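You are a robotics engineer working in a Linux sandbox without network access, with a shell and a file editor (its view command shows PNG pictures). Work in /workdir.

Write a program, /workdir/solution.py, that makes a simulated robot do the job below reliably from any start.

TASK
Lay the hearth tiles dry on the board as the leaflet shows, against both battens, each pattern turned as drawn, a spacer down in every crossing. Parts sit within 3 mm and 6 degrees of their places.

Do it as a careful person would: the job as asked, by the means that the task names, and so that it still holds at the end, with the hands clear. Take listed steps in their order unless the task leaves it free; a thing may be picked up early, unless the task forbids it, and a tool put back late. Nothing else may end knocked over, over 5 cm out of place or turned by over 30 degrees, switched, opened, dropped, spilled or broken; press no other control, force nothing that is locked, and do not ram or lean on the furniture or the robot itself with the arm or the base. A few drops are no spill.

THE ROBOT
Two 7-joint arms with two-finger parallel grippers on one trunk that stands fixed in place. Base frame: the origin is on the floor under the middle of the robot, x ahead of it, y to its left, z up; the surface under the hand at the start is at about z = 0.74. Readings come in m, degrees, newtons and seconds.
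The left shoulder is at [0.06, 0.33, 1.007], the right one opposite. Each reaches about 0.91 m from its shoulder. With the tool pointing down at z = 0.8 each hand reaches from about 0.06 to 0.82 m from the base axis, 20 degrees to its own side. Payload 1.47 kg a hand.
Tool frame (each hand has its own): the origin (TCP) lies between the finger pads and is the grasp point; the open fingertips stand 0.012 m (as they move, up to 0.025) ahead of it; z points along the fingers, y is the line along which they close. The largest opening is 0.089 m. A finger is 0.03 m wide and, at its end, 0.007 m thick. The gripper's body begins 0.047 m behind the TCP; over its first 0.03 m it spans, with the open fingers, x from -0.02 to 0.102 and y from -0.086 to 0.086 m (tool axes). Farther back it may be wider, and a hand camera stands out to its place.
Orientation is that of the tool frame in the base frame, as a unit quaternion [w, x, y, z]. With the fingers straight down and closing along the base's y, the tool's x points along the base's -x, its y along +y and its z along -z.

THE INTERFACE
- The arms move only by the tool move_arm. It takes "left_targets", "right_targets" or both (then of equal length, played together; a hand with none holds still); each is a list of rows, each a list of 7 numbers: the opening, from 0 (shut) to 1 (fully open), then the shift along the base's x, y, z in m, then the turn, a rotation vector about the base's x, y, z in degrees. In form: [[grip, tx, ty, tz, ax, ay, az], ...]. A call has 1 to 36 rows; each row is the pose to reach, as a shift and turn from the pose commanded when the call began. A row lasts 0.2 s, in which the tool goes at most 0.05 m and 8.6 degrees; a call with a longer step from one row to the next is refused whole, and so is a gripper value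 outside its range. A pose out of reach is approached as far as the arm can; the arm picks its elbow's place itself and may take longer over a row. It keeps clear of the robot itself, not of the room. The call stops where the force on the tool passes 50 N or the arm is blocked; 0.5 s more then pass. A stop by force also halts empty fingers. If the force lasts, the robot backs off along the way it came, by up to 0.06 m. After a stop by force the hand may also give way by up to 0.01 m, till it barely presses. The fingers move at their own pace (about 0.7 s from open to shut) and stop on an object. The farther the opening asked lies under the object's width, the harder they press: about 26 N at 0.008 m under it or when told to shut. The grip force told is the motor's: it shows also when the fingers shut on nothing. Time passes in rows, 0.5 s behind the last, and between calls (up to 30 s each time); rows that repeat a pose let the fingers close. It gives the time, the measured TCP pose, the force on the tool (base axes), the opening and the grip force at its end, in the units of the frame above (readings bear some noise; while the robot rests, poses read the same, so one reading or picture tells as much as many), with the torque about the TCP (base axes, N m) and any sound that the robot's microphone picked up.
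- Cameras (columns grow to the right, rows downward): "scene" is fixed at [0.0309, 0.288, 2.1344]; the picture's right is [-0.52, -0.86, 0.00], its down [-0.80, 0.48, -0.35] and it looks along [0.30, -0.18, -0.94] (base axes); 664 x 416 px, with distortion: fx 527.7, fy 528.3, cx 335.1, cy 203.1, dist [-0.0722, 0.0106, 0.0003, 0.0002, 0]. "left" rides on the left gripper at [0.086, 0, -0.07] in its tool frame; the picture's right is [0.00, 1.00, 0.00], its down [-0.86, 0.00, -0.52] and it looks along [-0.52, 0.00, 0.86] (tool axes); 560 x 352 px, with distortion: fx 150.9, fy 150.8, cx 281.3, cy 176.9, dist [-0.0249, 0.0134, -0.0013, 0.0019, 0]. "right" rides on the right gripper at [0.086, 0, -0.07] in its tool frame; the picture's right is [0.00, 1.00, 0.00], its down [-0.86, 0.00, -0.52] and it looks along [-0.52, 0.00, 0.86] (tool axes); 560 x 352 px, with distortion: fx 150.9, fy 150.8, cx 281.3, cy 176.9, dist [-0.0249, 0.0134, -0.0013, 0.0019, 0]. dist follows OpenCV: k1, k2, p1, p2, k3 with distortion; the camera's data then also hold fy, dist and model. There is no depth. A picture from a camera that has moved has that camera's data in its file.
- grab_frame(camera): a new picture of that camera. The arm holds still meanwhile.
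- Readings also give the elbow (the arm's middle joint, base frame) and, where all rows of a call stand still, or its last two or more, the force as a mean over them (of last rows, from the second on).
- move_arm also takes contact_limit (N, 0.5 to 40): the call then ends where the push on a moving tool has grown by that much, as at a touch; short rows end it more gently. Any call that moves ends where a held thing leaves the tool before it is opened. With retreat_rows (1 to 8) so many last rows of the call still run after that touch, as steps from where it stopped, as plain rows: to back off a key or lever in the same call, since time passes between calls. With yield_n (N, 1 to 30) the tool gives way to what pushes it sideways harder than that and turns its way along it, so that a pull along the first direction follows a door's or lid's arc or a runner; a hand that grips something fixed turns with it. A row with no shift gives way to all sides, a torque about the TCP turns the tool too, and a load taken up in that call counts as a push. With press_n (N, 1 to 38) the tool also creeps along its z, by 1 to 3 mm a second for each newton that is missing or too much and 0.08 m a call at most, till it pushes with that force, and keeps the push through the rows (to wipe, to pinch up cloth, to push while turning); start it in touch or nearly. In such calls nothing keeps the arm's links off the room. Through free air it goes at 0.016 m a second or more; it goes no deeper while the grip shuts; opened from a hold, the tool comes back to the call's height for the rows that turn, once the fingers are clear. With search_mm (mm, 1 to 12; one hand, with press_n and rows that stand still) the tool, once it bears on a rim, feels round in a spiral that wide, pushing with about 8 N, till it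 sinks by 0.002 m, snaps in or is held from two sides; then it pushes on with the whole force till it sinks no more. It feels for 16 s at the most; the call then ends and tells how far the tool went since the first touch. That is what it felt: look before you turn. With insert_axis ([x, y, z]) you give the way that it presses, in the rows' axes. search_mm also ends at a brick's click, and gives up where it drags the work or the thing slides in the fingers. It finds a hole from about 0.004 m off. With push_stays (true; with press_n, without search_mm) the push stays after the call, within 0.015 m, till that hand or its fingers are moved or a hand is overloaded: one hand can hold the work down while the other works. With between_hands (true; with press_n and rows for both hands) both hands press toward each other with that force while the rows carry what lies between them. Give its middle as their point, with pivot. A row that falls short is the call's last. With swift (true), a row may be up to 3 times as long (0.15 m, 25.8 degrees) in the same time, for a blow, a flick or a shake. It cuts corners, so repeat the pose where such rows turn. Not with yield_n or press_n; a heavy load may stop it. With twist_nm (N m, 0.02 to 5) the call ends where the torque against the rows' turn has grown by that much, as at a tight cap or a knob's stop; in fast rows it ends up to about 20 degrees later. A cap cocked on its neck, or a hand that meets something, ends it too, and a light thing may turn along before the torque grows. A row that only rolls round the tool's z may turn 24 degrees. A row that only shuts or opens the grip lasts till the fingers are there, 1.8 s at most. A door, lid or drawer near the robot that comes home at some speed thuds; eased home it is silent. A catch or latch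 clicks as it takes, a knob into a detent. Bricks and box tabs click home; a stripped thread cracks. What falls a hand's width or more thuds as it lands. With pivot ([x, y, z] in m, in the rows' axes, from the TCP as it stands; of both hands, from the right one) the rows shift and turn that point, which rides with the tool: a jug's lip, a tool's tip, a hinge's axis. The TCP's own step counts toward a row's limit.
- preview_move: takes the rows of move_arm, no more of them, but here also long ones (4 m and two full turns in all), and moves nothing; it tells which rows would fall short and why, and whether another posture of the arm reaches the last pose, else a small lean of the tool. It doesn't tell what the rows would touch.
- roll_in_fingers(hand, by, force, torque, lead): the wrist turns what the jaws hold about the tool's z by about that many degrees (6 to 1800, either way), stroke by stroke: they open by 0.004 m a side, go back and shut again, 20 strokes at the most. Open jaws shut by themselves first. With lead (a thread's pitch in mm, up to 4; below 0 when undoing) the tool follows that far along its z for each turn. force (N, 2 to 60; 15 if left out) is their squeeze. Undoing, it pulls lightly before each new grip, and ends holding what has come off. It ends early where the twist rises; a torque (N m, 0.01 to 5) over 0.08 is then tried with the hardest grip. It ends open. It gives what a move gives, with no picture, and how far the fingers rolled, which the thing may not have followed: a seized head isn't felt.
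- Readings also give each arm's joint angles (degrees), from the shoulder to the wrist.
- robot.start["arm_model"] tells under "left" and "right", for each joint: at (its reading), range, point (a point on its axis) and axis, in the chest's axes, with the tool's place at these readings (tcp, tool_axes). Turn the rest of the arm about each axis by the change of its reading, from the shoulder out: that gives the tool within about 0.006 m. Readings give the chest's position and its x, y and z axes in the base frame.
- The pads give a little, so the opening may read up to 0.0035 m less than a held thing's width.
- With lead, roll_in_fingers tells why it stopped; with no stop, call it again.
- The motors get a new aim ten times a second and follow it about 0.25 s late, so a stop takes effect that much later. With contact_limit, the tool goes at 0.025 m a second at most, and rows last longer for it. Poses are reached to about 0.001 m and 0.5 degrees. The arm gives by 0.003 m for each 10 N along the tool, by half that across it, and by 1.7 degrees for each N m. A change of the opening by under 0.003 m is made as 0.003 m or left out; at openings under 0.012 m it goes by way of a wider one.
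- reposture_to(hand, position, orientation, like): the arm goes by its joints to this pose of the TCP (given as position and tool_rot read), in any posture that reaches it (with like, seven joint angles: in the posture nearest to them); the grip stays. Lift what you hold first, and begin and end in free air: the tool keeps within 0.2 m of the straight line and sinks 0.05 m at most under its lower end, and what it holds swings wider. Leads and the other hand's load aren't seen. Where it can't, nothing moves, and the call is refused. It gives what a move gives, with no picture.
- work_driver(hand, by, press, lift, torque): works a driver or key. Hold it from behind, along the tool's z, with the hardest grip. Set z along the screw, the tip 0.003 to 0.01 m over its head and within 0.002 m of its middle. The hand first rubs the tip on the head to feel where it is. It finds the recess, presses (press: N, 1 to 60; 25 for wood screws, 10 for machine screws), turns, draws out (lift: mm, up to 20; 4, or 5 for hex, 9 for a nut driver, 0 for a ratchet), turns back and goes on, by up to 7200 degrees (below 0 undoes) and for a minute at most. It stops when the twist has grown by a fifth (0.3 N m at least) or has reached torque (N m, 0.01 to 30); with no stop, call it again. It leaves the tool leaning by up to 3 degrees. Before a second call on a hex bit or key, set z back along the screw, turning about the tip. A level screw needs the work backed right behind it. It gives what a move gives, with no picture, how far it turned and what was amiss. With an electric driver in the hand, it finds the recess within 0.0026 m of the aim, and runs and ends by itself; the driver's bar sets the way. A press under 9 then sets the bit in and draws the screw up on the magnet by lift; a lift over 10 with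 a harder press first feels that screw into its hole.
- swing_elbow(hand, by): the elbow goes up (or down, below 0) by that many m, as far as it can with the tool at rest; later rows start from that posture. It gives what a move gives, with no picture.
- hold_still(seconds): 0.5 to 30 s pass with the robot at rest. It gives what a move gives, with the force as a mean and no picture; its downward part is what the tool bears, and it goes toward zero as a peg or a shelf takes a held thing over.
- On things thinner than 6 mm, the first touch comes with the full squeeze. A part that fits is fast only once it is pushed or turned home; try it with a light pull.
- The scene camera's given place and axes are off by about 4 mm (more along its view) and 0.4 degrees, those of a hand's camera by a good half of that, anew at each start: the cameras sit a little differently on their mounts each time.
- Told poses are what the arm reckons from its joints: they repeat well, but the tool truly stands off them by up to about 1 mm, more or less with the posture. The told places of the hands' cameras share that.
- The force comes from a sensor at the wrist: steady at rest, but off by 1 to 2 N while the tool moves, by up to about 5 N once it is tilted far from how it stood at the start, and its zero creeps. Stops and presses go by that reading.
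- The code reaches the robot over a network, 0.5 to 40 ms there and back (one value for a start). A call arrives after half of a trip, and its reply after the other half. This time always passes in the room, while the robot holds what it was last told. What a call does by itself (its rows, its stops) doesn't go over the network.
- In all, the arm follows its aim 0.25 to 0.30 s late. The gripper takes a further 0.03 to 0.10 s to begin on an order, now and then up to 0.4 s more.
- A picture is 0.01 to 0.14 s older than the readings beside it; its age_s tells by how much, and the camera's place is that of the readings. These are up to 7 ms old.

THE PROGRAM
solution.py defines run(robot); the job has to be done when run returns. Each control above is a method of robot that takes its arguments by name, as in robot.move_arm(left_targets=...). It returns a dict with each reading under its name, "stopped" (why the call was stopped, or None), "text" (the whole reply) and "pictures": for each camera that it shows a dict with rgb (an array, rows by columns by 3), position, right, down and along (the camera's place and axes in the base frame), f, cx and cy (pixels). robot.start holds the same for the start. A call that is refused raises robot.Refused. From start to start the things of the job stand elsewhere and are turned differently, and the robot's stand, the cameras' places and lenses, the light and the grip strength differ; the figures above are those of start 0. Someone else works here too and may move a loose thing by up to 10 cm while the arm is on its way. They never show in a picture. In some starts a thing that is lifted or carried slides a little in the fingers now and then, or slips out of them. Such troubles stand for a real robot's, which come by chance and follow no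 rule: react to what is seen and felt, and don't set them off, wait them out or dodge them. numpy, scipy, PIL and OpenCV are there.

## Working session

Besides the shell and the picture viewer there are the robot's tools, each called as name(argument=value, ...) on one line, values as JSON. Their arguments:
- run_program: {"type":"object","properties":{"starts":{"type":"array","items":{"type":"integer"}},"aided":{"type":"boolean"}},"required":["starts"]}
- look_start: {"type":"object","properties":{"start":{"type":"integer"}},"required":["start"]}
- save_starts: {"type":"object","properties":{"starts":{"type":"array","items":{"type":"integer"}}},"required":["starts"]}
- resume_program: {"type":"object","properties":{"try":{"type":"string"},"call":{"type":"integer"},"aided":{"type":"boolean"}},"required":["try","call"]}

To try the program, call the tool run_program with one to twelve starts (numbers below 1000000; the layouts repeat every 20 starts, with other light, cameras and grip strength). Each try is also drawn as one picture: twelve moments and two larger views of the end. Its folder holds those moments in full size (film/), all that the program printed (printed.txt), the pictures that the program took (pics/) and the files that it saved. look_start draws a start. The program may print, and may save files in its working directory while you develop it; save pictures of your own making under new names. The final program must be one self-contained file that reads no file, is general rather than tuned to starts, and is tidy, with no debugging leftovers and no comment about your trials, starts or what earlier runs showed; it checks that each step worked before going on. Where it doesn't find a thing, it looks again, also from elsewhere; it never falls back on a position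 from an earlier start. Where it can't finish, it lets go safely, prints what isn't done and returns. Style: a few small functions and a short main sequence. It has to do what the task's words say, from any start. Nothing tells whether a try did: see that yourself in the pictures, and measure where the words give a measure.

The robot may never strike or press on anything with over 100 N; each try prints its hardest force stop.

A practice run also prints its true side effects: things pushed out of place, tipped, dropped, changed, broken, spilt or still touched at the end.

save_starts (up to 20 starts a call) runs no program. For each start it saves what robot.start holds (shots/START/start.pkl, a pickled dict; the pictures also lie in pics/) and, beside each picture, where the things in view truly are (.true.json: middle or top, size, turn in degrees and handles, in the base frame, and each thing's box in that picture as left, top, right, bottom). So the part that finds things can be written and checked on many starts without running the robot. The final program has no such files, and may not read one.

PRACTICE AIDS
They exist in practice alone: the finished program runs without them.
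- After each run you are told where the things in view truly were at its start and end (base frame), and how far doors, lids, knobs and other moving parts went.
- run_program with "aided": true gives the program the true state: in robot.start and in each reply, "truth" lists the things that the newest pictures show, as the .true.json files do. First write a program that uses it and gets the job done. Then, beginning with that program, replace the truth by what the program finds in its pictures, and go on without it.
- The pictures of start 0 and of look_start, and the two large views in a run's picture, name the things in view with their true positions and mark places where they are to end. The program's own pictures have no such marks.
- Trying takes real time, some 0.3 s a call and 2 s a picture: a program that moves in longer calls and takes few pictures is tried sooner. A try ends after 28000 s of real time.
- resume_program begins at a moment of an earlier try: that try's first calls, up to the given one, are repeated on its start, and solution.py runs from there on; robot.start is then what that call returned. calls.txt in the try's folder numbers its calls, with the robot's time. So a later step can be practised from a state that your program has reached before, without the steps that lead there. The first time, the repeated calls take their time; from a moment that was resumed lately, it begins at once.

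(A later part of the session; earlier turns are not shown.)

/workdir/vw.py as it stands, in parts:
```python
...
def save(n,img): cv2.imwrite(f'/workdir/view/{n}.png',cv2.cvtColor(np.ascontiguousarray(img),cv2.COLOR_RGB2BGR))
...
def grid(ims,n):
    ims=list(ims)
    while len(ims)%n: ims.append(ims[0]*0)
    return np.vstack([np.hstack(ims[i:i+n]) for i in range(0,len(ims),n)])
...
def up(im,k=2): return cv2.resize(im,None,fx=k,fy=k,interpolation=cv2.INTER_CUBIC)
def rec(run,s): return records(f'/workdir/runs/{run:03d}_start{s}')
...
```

```bash
cd /workdir && head -c 29000 src/d_job.py
```

```text
# ---------------------------------------------------------------- the work place

Part = namedtuple('Part', 'kind pose base', defaults=[TABLE])
LEANS = (0, 6, -6, 12, -12, 20, -20)
FIELD = (180, -560), (900, 620)


def part_matches(plan, kind, yaws, leeway):
    shape = KINDS[kind]
    return plan.matches(lambda points: draw_part(kind, points, plan.ground),
                        np.hypot(*shape.half) + 8, yaws, shape.shade, shape.worst + leeway)


def find_parts(plan, kinds, step, leeway=0.0):
    """The parts of these kinds that a plan shows, the surest first."""
    found = [(misfit, Part(kind, pose)) for kind in kinds for misfit, pose in part_matches(
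        plan, kind, np.arange(0, KINDS[kind].symmetry, step / 2 if kind == 'strip' else step), leeway)]
    parts = []
    for _, part in sorted(found, key=lambda match: match[0]):
        if all(outside(KINDS[other.kind].half, to_local(other.pose, part.pose[:2])) > 8 for other in parts):
            parts.append(part)
    return parts


def large(mask, width):
    """What is left of a mask where it is at least that many cells wide."""
    return cv2.morphologyEx(mask.astype('u1'), cv2.MORPH_OPEN, np.ones((width, width), 'u1')) > 0


class Site:
    """The two hands, and what is known of the table. Laid parts have their pose in the board's frame."""

    def __init__(self, robot):
        self.hands = [Hand(robot, 'right'), Hand(robot, 'left')]
        self.hand = self.hands[0]
        self.board, self.room, self.landed, self.taken = None, None, None, None
        self.loose, self.laid, self.failed, self.blanks = [], [], [], []

    # ---- getting about

    def headroom(self, stance):
        """How far the gripper keeps from the things that stand up or lean back, like the leaflet."""
        if self.room is None:
            return 100.0
        points = stance[:3] + HULL @ tool_axes(stance).T
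        points[:, 0] -= 0.45 * (points[:, 2] - TABLE)
        return ndimage.map_coordinates(self.room, ((points[:, :2] - FIELD[0]) / 2).T, order=0, mode='nearest').min()

    def finger_room(self, stance, opening, target):
        """How far the lowered fingers keep from the board and the loose parts other than target."""
        prints = mesh(np.linspace(-15, 15, 5), np.outer((-1, 1), (opening / 2, opening / 2 + KNUCKLE)).ravel())
        prints = to_world(np.r_[stance[:2] + 23 * tool_axes(stance)[:2, 2], stance[3]], prints)
        room = [outside(KINDS[part.kind].half, to_local(part.pose, prints)).min() + 3 * (part.kind != 'spacer')
                for part in self.loose if part is not target]
        if stance[2] - tip_length(opening) < SLAB:
            room.append(outside(BOARD_HALF, to_local(self.board, prints) - BOARD_MIDDLE).min())
        return min(room, default=100)

    def cost(self, hand, stance):
        setbacks = sum(name == hand.name and np.linalg.norm(old[:3] - stance[:3]) < 40
                       and abs(wrap(old[3] - stance[3])) < 40 for name, old in self.failed)
        return hand.strain(stance) + np.interp(self.headroom(stance), (0, 8, 35), (30, 5, 0)) + 6 * setbacks

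    def travel(self, hand, goal, opening=None, height=CRUISE):
        """Rise, cross at that height, drawing back from tall things as needed, and come down to goal."""
        if hand is not self.hand:
            self.travel(self.hand, self.hand.home)
            self.hand = hand
        start = hand.stance
        ends = [raised(end, max(0, height - end[2])) for end in (start, goal)]

        def route(back):
            lane = max(start[0], goal[0]) - back
            way = [ends[0], *(np.r_[min(end[0], lane), end[1:]] for end in ends), ends[1], goal]
            return [b for a, b in zip([start] + way, way) if abs(b - a).max() > 0.01] or [goal]

        def worst(back):
            return max(self.cost(hand, row) for row in hand.path(route(back), 40)) + back / 60

        way = route(min(range(0, 200, 40), key=worst))
        if start[2] < height - 1 and opening not in (None, hand.asked):
            hand.move(way.pop(0))
        hand.move(*way or [goal], opening=opening)

    def look(self, hand, point, yaw, height=890, lead=0, opening=None):
        """A view from over point, at about that yaw, with the point lead toward the fingers."""
        stances = [np.r_[point + (CAMERA[0] - lead) * heading(yaw + by), height + CAMERA[2], yaw + by, 0]
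                   for by in range(-180, 180, 15)]
        self.travel(hand, min(stances, key=lambda s: self.cost(hand, s) + abs(s[3] - yaw) / 45), opening)
        return hand.view()

    # ---- the board

    def board_edges(self, view):
        """The rows of the board's outline that no part on the board hides in this view."""
        rows = BOARD_OUTLINE
        share = (SLAB + 11 - rows[:, 2:3]) / (view.eye[2] - rows[:, 2:3])
        over = rows[:, :2] + share * (to_local(self.board, view.eye[:2]) - rows[:, :2])
        hidden = [outside(KINDS[part.kind].half, to_local(part.pose, over)) < 7
                  for part in self.laid + [self.landed] if part]
        return rows[~np.any(hidden + [rows[:, 2] < 0], axis=0)]

    def find_board(self, views):
        """Find the board anywhere at first, later within a push of where it was."""
        plan = Plan(views, *FIELD, SLAB, 4)
        plan.tones = board_marks(plan.tones)
        known = self.board is not None
        yaws = self.board[2] + np.arange(-30, 31, 3) if known else np.arange(0, 360, 3)
        fits = []
        for misfit, middle in plan.matches(draw_board, 190, yaws, 1, 0.45):
            if len(fits) < 4 and not (known and np.linalg.norm(to_local(self.board, middle[:2]) - BOARD_MIDDLE) > 150):
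                view = min(views, key=lambda view: np.linalg.norm(view.eye[:2] - middle[:2]))
                board, agreed = fit(view, BOARD_OUTLINE, compose(middle, np.r_[-BOARD_MIDDLE, 0]), 6, 2.5)
                fits.append((misfit + (1 - agreed) / 2, board))
        log('  find_board', [round(float(f[0]), 2) for f in fits])
        doubt, board = min(fits, key=lambda found: found[0], default=(1, None))
        if doubt > 0.55:
            raise Trouble('the board is not to be seen')
        self.board = board

    def look_for_board(self, hand):
        middle = to_world(self.board, BOARD_MIDDLE)
        self.find_board([self.look(hand, middle + (0, y * hand.side), 90 * hand.side, 990) for y in (-80, 60)])

    def follow_board(self, view):
        """Bring the board's pose up to date by a close view; False if it is not where it was."""
        rows = self.board_edges(view)
        board, agreed = fit(view, rows, self.board, 2, 0.6)
        shows = board_shows(view, rows, board)
        if not shows or agreed < 0.8 or abs(relative(self.board, board)).max() > 1.2: log('  board', self.hand.name, relative(self.board, board), agreed, shows)
        if shows:
            self.board = board
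        return shows

    def look_at_work(self, hand, point, yaw, lead=0, opening=None, height=890):
        """A view from over a point of the board, which also keeps the board's pose up to date."""
        view = self.look(hand, to_world(self.board, point), yaw, height, lead, opening)
        if not self.follow_board(view):
            self.look_for_board(hand)
            view = self.look(hand, to_world(self.board, point), yaw, height, lead, opening)
            self.follow_board(view)
        return view

    def gauge(self, hand):
        """Find the board's height by touch, and the camera's mount from views of the board."""
        self.look_for_board(hand)
        middle = to_world(self.board, BOARD_MIDDLE)
        bearing = hand.bearing(middle)
        above = tips_at(middle - 45 * heading(bearing), SLAB + 12, bearing + 90 * hand.side, 0, 0)
        self.travel(hand, above, 0)
        if hand.feel(raised(above, -18), step=0.8, contact_limit=3) or abs(hand.position[2] + 12 - above[2]) > 4:
            raise Trouble('the board is not to be felt')
        rise = hand.position[2] + 12 - above[2]
        hand.rise, hand.aim = hand.rise + rise, hand.aim - (0, 0, rise)
        views = [self.look(hand, middle + turned(offset, bearing), bearing + turn * hand.side, height)
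                 for *offset, turn, height in ((-70, -55, 25, 900), (-70, 55, 25, 990), (-20, 70, 115, 900),
                                               (-20, -70, 115, 990), (50, -45, 205, 900), (50, 45, 205, 970))]
        self.find_board(views)
        mount, board, agreed = calibrate(views, self.board)
        log('gauge', hand.name, rise, mount, board, agreed)
        if agreed < 0.65:
            raise Trouble('the views of the board disagree')
        hand.mount, self.board = mount, board

    # ---- the table

    def survey(self):
        """Sweep the table with both hands for the board, the loose parts and what stands tall."""
        xs = [490] if self.board is None else to_world(self.board, BOARD_MIDDLE)[0] + np.array([-140, 30])
        spots = [(x, y) for y, order in ((330, 1), (70, -1)) for x in xs[::order]]
        views = [self.look(hand, np.array([x, y * hand.side]), 90 * hand.side, 1030)
                 for hand in sorted(self.hands, key=lambda hand: hand is not self.hand) for x, y in spots]
        self.find_board(views)
        plan = Plan(views, *FIELD, TABLE + 11)
        wood = large(plan.seen & (np.linalg.norm(plan.tones[..., :2], axis=-1) < 0.13), 15)
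        middle, size, yaw = cv2.minAreaRect(plan.xy[wood].astype('f4'))
        free = outside(np.array(size) / 2, to_local(np.r_[middle, yaw], plan.xy)) < -4
        free &= outside(BOARD_HALF, to_local(self.board, plan.xy) - BOARD_MIDDLE) > 4
        blobs = ndimage.label(large(free & (plan.tones[..., 1] < -0.1), 5))[0]
        tall = np.maximum.accumulate((blobs > 0) & (np.bincount(blobs.ravel())[blobs] * plan.step ** 2 > 6500))
        self.room = ndimage.distance_transform_edt(~tall) * plan.step
        free &= plan.seen & ~tall
        parts = [part for part in find_parts(plan, KINDS, 10, 0.25)
                 if free[tuple(np.round((part.pose[:2] - FIELD[0]) / plan.step).astype(int))]]
        parts.sort(key=lambda part: sum(np.linalg.norm(part.pose[:2] - spot) < 15 for spot in self.blanks))
        missing = Counter(kind for kind, _ in leaflet()) - Counter(part.kind for part in self.laid)
        self.loose = [part for kind in missing for part in [p for p in parts if p.kind == kind][:missing[kind]]]
        debug_survey(self, plan, tall)


def measure(view, kind, pose, base, shift, turn):
    """The exact pose of a part that stands on base near that pose, and the support for it."""
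    top = base + KINDS[kind].height
    half, foot = (KNOB, top) if kind == 'spacer' else (KINDS[kind].half, base)
    for reach in ((shift, turn), (1.5, 2)):
        pose, agreed = fit(view, box_outline(half, pose, foot, top, view.eye), pose, *reach)
    return pose, agreed


def locate(site, view, kind, pose, reach):
    """The pose on the board of a part that lies within reach of that pose, turned much like it; else None."""
    world = compose(site.board, pose)
    span = max(KINDS[kind].half) * 1.3 + reach + 5
    plan = Plan([view], world[:2] - span, world[:2] + span, SLAB + 11, 0.8, GREY)
    for misfit, found in part_matches(plan, kind, world[2] + np.arange(-12, 12.1, 1.5), 0.1):
        if np.linalg.norm(found[:2] - world[:2]) < reach:
            MISFIT[0] = misfit
            return pose + np.r_[to_local(site.board, found[:2]) - pose[:2], found[2] - world[2]]
    return None


# ---------------------------------------------------------------- taking and putting down

Grip = namedtuple('Grip', 'kind quarter lean lands')


def grip_width(kind):
    return 2 * (KNOB if kind == 'spacer' else KINDS[kind].half)[1]


def grip_stance(grip, pose, base):
    depth = 15.5 if grip.kind == 'spacer' else 3.5
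    return tips_at(pose[:2], base + depth, pose[2] + grip.quarter, grip.lean, grip_width(grip.kind))


def put_stance(site, grip):
    return grip_stance(grip, compose(site.board, grip.lands), SLAB + 2.4 * (grip.kind == 'spacer'))


def landing(kind, place, quarter):
    """Where a part is put down: short of its place, with room for the finger on the inner side."""
    if kind == 'spacer':
        return place
    closing = abs(heading(place[2] + quarter + 90)) > 0.5
    return place + np.r_[np.where(closing, 16, 8) * (1, -1), 0]


def grips(site, hand, part, place):
    """(cost, grip) for each way of moving a part."""
    kind = part.kind
    for quarter in range(0, 360, 180 if kind == 'strip' else 90):
        for lean in LEANS:
            take = grip_stance(Grip(kind, quarter, lean, None), part.pose, part.base)
            cost = site.cost(hand, take)
            cost += np.interp(site.finger_room(take, grip_width(kind) + 10, part), (-5, 1, 4, 12), (40, 10, 2, 0))
            for twist in range(0, 360, KINDS[kind].symmetry):
                grip = Grip(kind, quarter, lean, landing(kind, place + (0, 0, twist), quarter))
                put = put_stance(site, grip)
                effort = np.linalg.norm(put[:2] - take[:2]) / 100 + abs(hand.wrist(put) - hand.wrist(take)) / 180
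                yield cost + site.cost(hand, put) + effort, grip


def best_grip(site, hand, part, place):
    return min(grips(site, hand, part, place), key=lambda way: way[0])


def inspect(site, hand, part, yaw):
    """Look closely at a loose part; gives it as it lies now."""
    kind, shape = part.kind, KINDS[part.kind]
    lead = max(0, shape.half[0] - 26)
    for _ in range(3):
        view = site.look(hand, part.pose[:2], yaw, lead=lead, opening=grip_width(kind) + 10)
        plan = Plan([view], part.pose[:2] - 150, part.pose[:2] + 150, TABLE + shape.height, 1.5)
        seen = min((other for other in find_parts(plan, [kind], 7.5)
                    if outside(BOARD_HALF, to_local(site.board, other.pose[:2]) - BOARD_MIDDLE) > 0),
                   default=None, key=lambda other: np.linalg.norm(other.pose[:2] - part.pose[:2]))
        site.loose = [other for other in site.loose if other is not part]
        if seen is None:
            break
        pose, agreed = measure(view, kind, seen.pose, TABLE, 4, 8)
        record(site, view, 'inspect', kind, pose, pose)
        moved, part = np.linalg.norm(pose[:2] - part.pose[:2]), Part(kind, pose)
        if moved > 4 or agreed < 0.7: log('  inspect', kind, pose, moved, agreed)
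        site.loose.append(part)
        if moved < (4 if kind == 'spacer' else 12) and agreed > 0.5:
            return part
    site.blanks.append(part.pose[:2])
    raise Trouble(f'no {kind} part lies where one was seen')


def pick(site, kind, place):
    """Pick up the handiest part of a kind; gives the grip on it."""
    choices = [(*best_grip(site, hand, part, place), hand, part)
               for part in site.loose if part.kind == kind for hand in site.hands]
    if not choices:
        raise Trouble(f'no {kind} part is to be seen')
    _, grip, hand, part = min(choices, key=lambda choice: choice[0])
    part = inspect(site, hand, part, part.pose[2] + grip.quarter)
    cost, grip = best_grip(site, hand, part, place)
    if cost > 60:
        raise Trouble(f'there is no safe way to move the {kind} part')
    width, take = grip_width(kind), grip_stance(grip, part.pose, part.base)
    site.travel(hand, raised(take, 32), width + 10)
    if not hand.feel(take, step=3, contact_limit=5):
        site.failed.append((hand.name, take))
        raise Trouble(f'the fingers met something beside the {kind} part')
    hand.set_fingers(max(0, width - 10))
    site.loose, site.taken = [other for other in site.loose if other is not part], take
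    log('  pick', hand.name, cost, take, hand.opening)
    if not -4 < hand.opening - width < 2.5:
        hand.set_fingers(width + 10)
        raise Trouble(f'the {kind} part is not in the grip')
    return grip


def carry(site, grip, goal):
    """Take the part in the hand to goal, just clear of all that stands on the table and the board."""
    tallest = SLAB + 28.4 if any(part.kind == 'spacer' for part in site.laid) else TABLE + 26
    site.travel(site.hand, goal, height=grip_stance(grip, np.zeros(3), tallest + 8)[2])
    if not site.hand.holds:
        raise Trouble(f'the {grip.kind} part slipped from the fingers')


def set_down(site, grip):
    """Carry the part in the hand to where it is to land, and let go of it there."""
    hand = site.hand
    carry(site, grip, raised(put_stance(site, grip), 20))
    view = hand.view()
    record(site, view, 'held', grip.kind, grip.lands, grip.lands)
    if not board_shows(view, site.board_edges(view), site.board):
        log('  board is not seen in the held view')
        site.look_at_work(hand, grip.lands[:2], hand.stance[3])
        carry(site, grip, raised(put_stance(site, grip), 20))
    put = put_stance(site, grip)
    touched = not (hand.feel(raised(put, 5), step=4, contact_limit=3) and hand.feel(raised(put, -5), step=1, contact_limit=3))
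    if abs(hand.position[2] - put[2] - 1) > 1: log('  down', touched, hand.position - put[:3], hand.opening)
    if not touched or hand.position[2] > put[2] + 6:
        raise Trouble(f'the {grip.kind} part did not come down on the board')
    hand.set_fingers(grip_width(grip.kind) + 6)
    site.landed = Part(grip.kind, grip.lands, SLAB)


def put_back(site):
    """Return what the hand still holds to where it was taken from."""
    hand = site.hand
    if hand.holds:
        site.travel(hand, raised(site.taken, 20))
        hand.feel(raised(site.taken, -5), step=1.5, contact_limit=3)
        hand.set_fingers(hand.opening + 10)


# ---------------------------------------------------------------- laying

INWARD = np.array([[-1.0, 0.0], [0.0, 1.0]])


def push_stance(site, part, place, axis, short, flip, lean):
    """The stance in which the shut fingers' back has a part that far short of its place along an axis."""
    half = KINDS[part.kind].half
    point = part.pose[:2] - INWARD[1 - axis] * max(0, 18 - half[1 - axis])
    point[axis] = place[axis]
    point -= INWARD[axis] * (half[axis] + PAD + short)
    return tips_at(to_world(site.board, point), SLAB + 5, site.board[2] + 90 * (1 - axis) + flip, lean, 0)


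def look_at_landed(site, hand, yaw, place):
    """Look at the part that is being laid; gives how far it is short of its place along each axis."""
    part = site.landed
    view = site.look_at_work(hand, part.pose[:2], yaw, max(0, KINDS[part.kind].half[0] - 26), 0)
    record(site, view, 'landed', part.kind, part.pose, place)
    pose = locate(site, view, part.kind, part.pose, 22)
    if pose is None:
        site.landed = None
        raise Trouble(f'the {part.kind} part is not where it was put down')
    site.landed = part._replace(pose=pose)
    return INWARD @ (place - pose)[:2], wrap(pose[2] - place[2], KINDS[part.kind].symmetry)


def push(site, place, axis):
    """Push the landed part to its place along one of the board's axes."""
    ways = [(hand, flip, lean) for hand in site.hands for flip in (0, 180) for lean in LEANS]
    hand, *way = min(ways, key=lambda way: 3 * (way[0] is not site.hand) + site.cost(
        way[0], push_stance(site, site.landed, place, axis, 0, *way[1:])))
    short, turn = look_at_landed(site, hand, push_stance(site, site.landed, place, axis, 0, *way)[3], place)
    part = site.landed
    skew = KINDS[part.kind].half[1 - axis] * abs(np.sin(np.radians(turn)))
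    start = push_stance(site, part, place, axis, short[axis] + skew + 5, *way)
    site.travel(hand, raised(start, 16), 0)
    hand.move(start, step=3, contact_limit=5)
    free = hand.feel(push_stance(site, part, place, axis, 0, *way), step=1.5, contact_limit=4)
    hand.move(start, raised(start, 20))
    log('  push', hand.name, axis, *way, 'from', short, turn, MISFIT[0], '' if free else 'STOPPED')
    part.pose[axis], part.pose[2] = place[axis], part.pose[2] - turn


def lay_tile(site, kind, place):
    """Put a tile or strip down near its place and push it home, toward one batten, then the other."""
    if not site.landed:
        set_down(site, pick(site, kind, place))
    axes = (0, 1)
    for _ in range(3):
        for axis in axes:
            push(site, place, axis)
        short, turn = look_at_landed(site, site.hand, site.hand.stance[3], place)
        log('  LAID', short, turn, MISFIT[0])
        axes = [axis for axis in (0, 1) if short[axis] > 1.2 or abs(turn) > 3.5]
        if not axes:
            site.laid.append(site.landed)
            site.landed = None
            return
    raise Trouble(f'the {kind} part does not go home')


def crossing_outline():
    arm = [edge((25, JOINT / 2), (4, JOINT / 2), SLAB + 11, 5), edge((4, -JOINT / 2), (25, -JOINT / 2), SLAB + 11, 5)]
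    arm = np.vstack(arm)
    return np.vstack([np.c_[turned(arm[:, :2], a), arm[:, 2], turned(arm[:, 3:], a)] for a in (0, 90, 180, 270)])


def set_spacer(site, kind, place):
    grip = pick(site, kind, place)
    hand = site.hand
    record(site, hand.view(), 'gripped', kind, grip.lands, place)
    view = site.look_at_work(hand, place[:2], put_stance(site, grip)[3], height=900)
    crossing, agreed = fit(view, crossing_outline(), compose(site.board, grip.lands), 2, 2)
    record(site, view, 'crossing', kind, grip.lands, place)
    log('  crossing', relative(site.board, crossing) - grip.lands, agreed)
    for shift in [(0, 0), (0, 0), (1, 0), (-1, 0), (0, 1), (0, -1), (1, 1), (-1, -1), (1, -1), (-1, 1)]:
        put = grip_stance(grip, compose(crossing, np.r_[shift, 0]), SLAB + 2.4)
        if hand.position[2] > put[2] + 16:
            carry(site, grip, raised(put, 12))
        else:
            hand.move(np.r_[hand.stance[:2], put[2] + 12, hand.stance[3:]], raised(put, 12))
        record(site, hand.view(), 'held', kind, grip.lands, place)
        hand.feel(raised(put, -4), step=0.8, contact_limit=3)
        log('  insert', shift, hand.position - put[:3])
        if hand.position[2] < put[2] + 2.5:
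            hand.set_fingers(22)
            record(site, site.look_at_work(hand, place[:2], put[3]), 'after', kind, grip.lands, place)
            site.laid.append(Part(kind, place, SLAB + 2.4))
            return
    raise Trouble('the spacer does not go into its crossing')


# ---------------------------------------------------------------- the job

JOINT = 3.3


def leaflet():
    """The leaflet's parts with their places on the board, in its order."""
    pitch = 52 + JOINT
    rows = [[('corner', 0), ('red', 0), ('red', 0), ('corner', -90)],
            [('star', 0), ('blue', 0), ('blue', 180), ('star', 0)],
            [('corner', 90), ('red', 0), ('red', 0), ('corner', 180)]]
    for r, row in enumerate(rows):
        for c, (kind, yaw) in enumerate(row):
            yield kind, np.array([26 + pitch * c, -26 - pitch * r, yaw])
        for c in range(1, 4) if r else ():
            yield 'spacer', np.array([pitch * c - JOINT / 2, JOINT / 2 - pitch * r, 0])
    length, width = 2 * np.array(KINDS['strip'].half)
    for c in range(2):
        yield 'strip', np.array([length / 2 + (length + 1.5) * c, JOINT - 3 * pitch - width / 2 - 0.6, 0])


def run(robot):
    site = Site(robot)
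    for hand in site.hands:
        hand.unfold()
    site.survey()
    for hand in site.hands[::-1]:
        for attempt in range(3):
            try:
                site.gauge(hand)
                break
            except Trouble as trouble:
                log('TROUBLE', trouble)
    site.survey()
    for kind, place in leaflet():
        log(kind, place)
        for attempt in range(3):
            try:
                (set_spacer if kind == 'spacer' else lay_tile)(site, kind, place)
                break
            except Trouble as trouble:
                log('TROUBLE', trouble)
                record(site, site.hand.view(), 'trouble', kind, None, place)
                if SLIPPED[0]:
                    record(site, site.look(site.hand, site.hand.position[:2], site.hand.stance[3], 930), 'slipped', kind, None, place)
                    return
                put_back(site)
                site.survey()
        else:
            break
    for y in (-50, 50):
        record(site, site.look(site.hand, to_world(site.board, BOARD_MIDDLE) + (0, y), 90 * site.hand.side, 930), 'end', None, None, None)
    site.travel(site.hand, site.hand.home)
```

```bash
cd /workdir && ls runs | tail -30 && ls runs/015_start0 && cat runs/015_start0/log.txt | head -150; nproc
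```

```text
004_start10
005_start10
006_start1
007_start0
007_start16
008_start1
008_start10
008_start17
008_start19
008_start2
008_start3
008_start4
008_start5
008_start6
008_start7
008_start8
008_start9
009_start0
010_start0
011_start0
012_start0
013_start0
014_start1
015_start0
015_start2
015_start3
015_start4
016_start4
017_start4
018_start1
calls.txt
film
film.png
log.txt
pics
printed.txt
records.pkl
solution.py
survey11.png
survey213.png
survey565.png
survey615.png
survey65.png
survey663.png
[11]   find_board [0.11, 0.27, 0.56, 0.57]
[11] survey [571.74 154.43 270.5 ] {'corner': 4, 'red': 4, 'star': 2, 'blue': 2, 'strip': 2, 'spacer': 6}
[15]   find_board [0.06]
[29]   find_board [0.25]
[29] gauge left 0.10 [ 1.5  -1.35  2.    0.05 -0.23 -0.16] [568.36 154.88 270.31] 0.91
[34]   find_board [0.06]
[48]   find_board [0.1]
[48] gauge right 0.60 [-0.22  0.08 -1.05  0.09  0.1   0.01] [568.69 153.77 270.3 ] 0.96
[65]   find_board [0.1]
[65] survey [568.66 154.46 270.32] {'corner': 4, 'red': 4, 'star': 2, 'blue': 2, 'strip': 2, 'spacer': 6}
[65] corner [ 26. -26.   0.]
[68]   inspect corner [445.13 251.87 272.05] 2.07 0.68
[71]   pick left 1.61 [445.13 251.87 766.8  272.05   0.  ] 52.10
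[83]   push left 0 180 0 from [ 8.  16.8] 0.00 0.03 
[89]   push left 1 0 0 from [ 0.01 15.2 ] 0.00 0.06 
[91]   LAID [0.  0.8] 0.00 0.07
[91] red [ 81.3 -26.    0. ]
[97]   pick left 2.62 [354.03 250.89 766.8   91.25   0.  ] 52.10
[112]   push left 0 0 0 from [ 8.8 15.2] 0.00 0.02 
[119]   push left 1 0 0 from [-0.  15.2] 0.00 0.04 
[121]   LAID [-1.6  -0.81] 1.50 0.05
[121] red [136.6 -26.    0. ]
[128]   pick right 2.81 [ 481.19 -274.26  766.8   333.4     0.  ] 52.10
[140]   push right 0 0 0 from [16.   7.2] 0.00 0.02 
[146]   push right 1 0 0 from [0.8 8. ] 1.50 0.04 
[148]   LAID [-0. -0.] 1.50 0.04
[148] corner [191.9 -26.  -90. ]
[153]   pick right 2.66 [ 356.65 -132.04  766.8   277.88    0.  ] 52.10
[161]   board right [0.06 0.   0.19] 0.79 True
[165]   push right 0 180 0 from [16.  8.] 0.00 0.04 
[171]   push right 1 0 0 from [1.6  8.01] 0.00 0.08 
[173]   LAID [1.6 0.8] -1.50 0.09
[179]   push right 0 0 0 from [1.6 0.8] -1.50 0.09 
[181]   LAID [1.6  1.61] -1.50 0.10
[187]   push right 0 0 0 from [1.6  1.61] -1.50 0.10 
[193]   push right 1 0 0 from [1.6  1.62] -1.50 0.10 
[195]   LAID [1.59 1.6 ] -1.50 0.10
[195] TROUBLE the corner part does not go home
[213]   find_board [0.11]
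[213] survey [568.6  153.95 270.45] {'corner': 2, 'red': 2, 'star': 2, 'blue': 2, 'strip': 2, 'spacer': 6}
[219]   push left 0 0 0 from [2.39 1.6 ] -1.50 0.10 
[226]   push left 1 0 0 from [1.6  1.61] -1.50 0.09 
[228]   LAID [1.58 2.4 ] -1.50 0.10
[234]   push left 0 0 0 from [2.39 1.61] -1.50 0.09 
[241]   push left 1 0 0 from [-2.39 -0.01] -1.50 0.10 
[243]   LAID [-2.39 -0.  ] -1.50 0.10
[243] star [ 26.  -81.3   0. ]
[248]   pick left 2.95 [375.13 376.37 766.8   87.48   0.  ] 52.10
[260]   push left 0 0 0 from [ 7.99 17.6 ] 1.50 0.16 
[267]   push left 1 0 0 from [ 0.  16.8] 1.50 0.20 
[269]   LAID [ 0. -0.] 0.00 0.23
[269] blue [ 81.3 -81.3   0. ]
[276]   pick right 3.32 [ 457.27 -148.46  766.8   624.99    0.  ] 52.10
[285]   board right [ 1.33 -0.35 -0.1 ] 1.00 True
[289]   push right 0 0 0 from [15.2  7.2] 0.00 0.04 
[295]   push right 1 0 0 from [0.8 7.2] -1.50 0.06 
[297]   LAID [0.8 0.8] 1.50 0.07
[297] blue [136.6 -81.3 180. ]
[304]   pick left 7.99 [565.4  249.38 766.8  259.75   0.  ] 52.10
[313]   board left [-1.33  0.01  0.03] 0.97 True
[317]   push left 0 0 0 from [ 8.8 16. ] 0.00 0.03 
[324]   push left 1 0 0 from [-0.8 16. ] 0.00 0.05 
[326]   LAID [-1.6  0.8] -1.50 0.07
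[326] star [191.9 -81.3   0. ]
[333]   pick right 2.23 [ 585.19 -249.9   766.8   156.02    0.  ] 52.10
[346]   push right 0 0 0 from [16.   7.2] 0.00 0.15 
[352]   push right 1 0 0 from [2.4  8.01] -1.50 0.23 
[354]   LAID [2.39 1.6 ] -1.50 0.26
[360]   push right 0 0 0 from [2.39 0.8 ] -1.50 0.24 
[366]   push right 1 0 0 from [0.8 1.6] -1.50 0.28 
[368]   LAID [ 0.8 -0. ] -1.50 0.27
[368] spacer [ 53.65 -53.65   0.  ]
[374]   pick left 2.26 [292.92 109.11 781.    67.86   0.  ] 11.90
[377]   crossing [  -0.51   -0.04 -359.4 ] 0.78
[380]   insert (0, 0) [0.13 0.12 0.7 ]
[383] spacer [108.95 -53.65   0.  ]
[388]   pick left 2.30 [308.1   14.56 781.    17.77   0.  ] 11.90
[391]   crossing [-0.25  0.06  0.03] 0.62
[394]   insert (0, 0) [-0.07 -0.01  9.7 ]
[397]   insert (0, 0) [ 0.03 -0.11  0.6 ]
[400] spacer [164.25 -53.65   0.  ]
[406]   pick right 2.04 [319.12 -34.66 781.     3.65   0.  ] 11.90
[409]   crossing [-0.25 -0.17 -0.13] 0.81
[412]   insert (0, 0) [-0.21  0.35  0.7 ]
[415] corner [  26.  -136.6   90. ]
[423]   pick left 2.87 [523.19 350.59 766.8  425.61   0.  ] 52.10
[427]   down True [ 0.07 -0.01  2.  ] 52.10
[435]   push left 0 0 0 from [ 9.6  16.01] 0.00 0.03 
[442]   push left 1 0 0 from [ 0.   16.01] 0.00 0.06 
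[444]   LAID [ 0.01 -1.6 ] 0.00 0.06
[444] red [  81.3 -136.6    0. ]
[452]   pick right 4.04 [ 356.13 -261.95  766.8   128.4     0.  ] 52.10
[465]   push right 0 0 0 from [15.2  8. ] 0.00 0.02 
[471]   push right 1 0 0 from [0.8 7.2] 1.50 0.04 
[473]   LAID [ 0.01 -0.8 ] 1.50 0.05
[473] red [ 136.6 -136.6    0. ]
[480]   pick left 8.47 [669.73 333.17 766.8  328.86   0.  ] 52.10
[493]   push left 0 0 0 from [ 9.6  16.01] 0.00 0.02 
[500]   push left 1 0 0 from [ 1.6  16.02] -1.50 0.04 
[502]   LAID [-14.4   -0.86] 0.00 0.05
[502] corner [ 191.9 -136.6  180. ]
[510]   pick right 3.83 [ 559.68 -167.44  766.8    88.33    0.  ] 52.10
[523]   push right 0 0 0 from [15.2   7.99] 0.00 0.04 
[529]   push right 1 0 0 from [1.6 7.2] 0.00 0.07 
[531]   LAID [ 1.61 -1.6 ] 0.00 0.08
[537]   push right 0 0 0 from [ 3.22 -2.39] 1.50 0.08 
[539]   LAID [ 3.2  -3.17] 0.00 0.08
[541]   board right [-0.07  1.27  0.04] 0.92 True
[545]   push right 0 0 0 from [ 3.19 -1.57] -1.50 0.08 
[547]   LAID [ 3.21 -3.16] 0.00 0.08
[547] TROUBLE the corner part does not go home
[565]   find_board [0.24]
[565] survey [569.   153.85 270.23] {'corner': 0, 'red': 0, 'star': 0, 'blue': 0, 'strip': 2, 'spacer': 3}
[567]   board left [-1.3  -0.9   0.15] 1.00 True
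[571]   push left 0 0 0 from [ 3.2  -2.36] 0.00 0.08 
[578]   push left 1 0 0 from [ 2.4  -3.14] 1.50 0.08 
[581]   LAID [ 2.41 -2.4 ] 1.50 0.08
[587]   push left 0 0 0 from [ 2.42 -3.2 ] 1.50 0.08 
[589]   board left [0.12 1.45 0.01] 1.00 True
[589]   LAID [ 2.4  -2.39] 0.00 0.08
[591]   board left [-0.03 -1.32 -0.02] 0.94 True
[595]   push left 0 0 0 from [ 1.6  -3.19] 1.50 0.08 
[597]   LAID [ 2.4  -3.18] 0.00 0.08
[597] TROUBLE the corner part does not go home
[615]   find_board [0.27]
[615] survey [568.9  154.24 270.39] {'corner': 0, 'red': 0, 'star': 0, 'blue': 0, 'strip': 2, 'spacer': 3}
[621]   push right 0 0 0 from [ 1.6  -2.38] -1.50 0.08 
[627]   push right 1 0 0 from [ 2.4  -2.37] 1.50 0.08 
[629]   LAID [ 2.41 -2.4 ] 1.50 0.08
[635]   push right 0 0 0 from [ 1.61 -2.4 ] -1.50 0.08 
[637]   LAID [ 1.6  -3.19] 0.00 0.08
[643]   push right 0 0 0 from [ 1.6  -2.39] 0.00 0.08 
[645]   LAID [ 1.6  -2.39] 1.50 0.08
[645] TROUBLE the corner part does not go home
[663]   find_board [0.28]
[663] survey [568.62 154.17 270.28] {'corner': 0, 'red': 0, 'star': 0, 'blue': 0, 'strip': 2, 'spacer': 3}
2
```

View /workdir/start0/pics/000_scene.png

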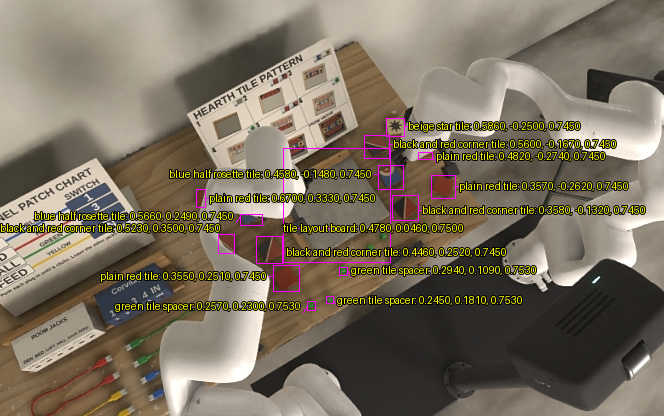

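```bash
cd /workdir && ls view | tail -80; cat t5.py; cat t3.py | head -30
```

```text
a.png
a1.png
a10.png
a17.png
above.png
b.png
leaf.png
parts.png
s0_left.png
s0_right.png
s0_scene.png
sc0.png
sc12.png
sc18.png
sc6.png
from vw import *
from solution import *
from t3 import tr
import time
def hp(t,step,s2):
    t=t.astype('f4')
    return cv2.GaussianBlur(t,(0,0),0.6/step)-cv2.GaussianBlur(t,(0,0),s2/step)
def drawhp(kind,pts,step,s2,ground,rim):
    t,_=draw_part(kind,pts,ground)
    return hp(t,step,s2), outside(KINDS[kind].half,pts)<rim
D=[]
for s in (0,2,3,4):
    for r in rec(15,s):
        if r['label']=='landed': D.append((s,r,rview(r)))
for s2,ground,rim,shade in ((2,(-.1,-.15,-.7),2,1),(2,(-.1,-.15,-.6),2,.5),(3.5,(-.1,-.15,-.6),2.5,.6),(1.5,(-.1,-.15,-.6),2,.6)):
  E=[]; t0=time.time()
  for s,r,v in D:
        b=r['board']; kind=r['kind']
        pose=compose(b,r['pose']); T=tr(r,pose); T[2]=pose[2]+wrap(T[2]-pose[2],90)
        step=0.8
        plan=Plan([v],pose[:2]-62,pose[:2]+62,763,step); plan.tones=hp(plan.tones,step,s2)
        ms=plan.matches(lambda p:drawhp(kind,p,step,s2,ground,rim),46,pose[2]+np.arange(-6,7,1.5),shade,0.97)
        ms=[m for m in ms if np.linalg.norm(m[1][:2]-pose[:2])<22]
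        p=ms[0][1]; d=p-T
        o=box_outline(KINDS[kind].half,p,763,763,v.eye)
        n=turned(o[:,3:],p[2]-b[2]); free=(n[:,0]>.5)|(n[:,1]<-.5)
        q,ag=fit(v,o[free],p,.5,1)
        second=[m[0] for m in ms if np.linalg.norm(m[1][:2]-p[:2])>3]
        E.append((s,r['call'],kind,np.r_[ms[0][0],(second+[1])[0]-ms[0][0],turned(d[:2],-b[2]),d[2],turned((q-p)[:2],-b[2]),(q-p)[2]]))
  M=np.array([e[3] for e in E]); print(s2,ground,rim,shade,time.time()-t0); print(' mean',M.mean(0)); print(' std ',M.std(0)); print(' max',M.max(0)); print(' min',M.min(0))
  print({k:round(max(e[3][0] for e in E if e[2]==k),2) for k in ('corner','red','blue','star')})
from vw import *
from solution import *
import sys, time
def tr(r,pose):
    best=min((t for t in r['truth'] if 'tile' in t['name'] and 'board' not in t['name'] and 'spacer' not in t['name']),key=lambda t:np.linalg.norm(np.array(t['centre'][:2])*1000-pose[:2]))
    return np.r_[np.array(best['centre'][:2])*1000,best['yaw']]
def backdrop(board, laid, xy):
    local=to_local(board,xy)
    on=outside(BOARD_HALF,local-BOARD_MIDDLE)<=0
    tones=np.where(on[...,None],np.where(((local[...,0]>0)&(local[...,1]<0))[...,None],GREY,PINE+(0.25,)),WOOD)
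    care=~((np.minimum(local[...,0],-local[...,1])>0)&(np.minimum(local[...,0],-local[...,1])<MARG))
    for kind,pose,base in laid:
        gap=outside(KINDS[kind].half,to_local(pose,local)); care&=(gap<-1)|(gap>MARG)
        t,_=draw_part(kind,to_local(pose,local))
        m=t.any(-1)
        tones[m]=t[m]
    return tones,care
MARG=5
def llr(plan, back, kind, yaws, shade):
    scale=np.array([1,1,shade],'f4')
    image=plan.tones*scale*plan.seen[...,None]
    base=(((plan.tones-back)*scale)**2).sum(2)*plan.seen-(image**2).sum(2)
    radius=np.hypot(*KINDS[kind].half)
    span=np.arange(-(radius//plan.step),radius//plan.step+1)*plan.step
    cor=lambda im,k: cv2.filter2D(im.astype('f4'),-1,k.astype('f4'),borderType=cv2.BORDER_CONSTANT)
    out=[]
    for yaw in yaws:
        t,_=draw_part(kind,turned(mesh(span,span),-yaw)); m=t.any(-1); t=t*scale
        g=cor(base,m)+2*sum(cor(image[...,i],t[...,i]) for i in range(3))-cor(plan.seen,(t**2).sum(2))
        out.append(g/m.sum())
```

```bash
cd /workdir && python -c "
from vw import *
R=rec(15,0)
print([ (i,r['label']) for i,r in enumerate(R)][-8:])
save('a',grid([up(R[-1]['picture']['rgb'],2)],1))
"
```

```text
[(106, 'landed'), (107, 'landed'), (108, 'landed'), (109, 'landed'), (110, 'landed'), (111, 'trouble'), (112, 'end'), (113, 'end')]
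```

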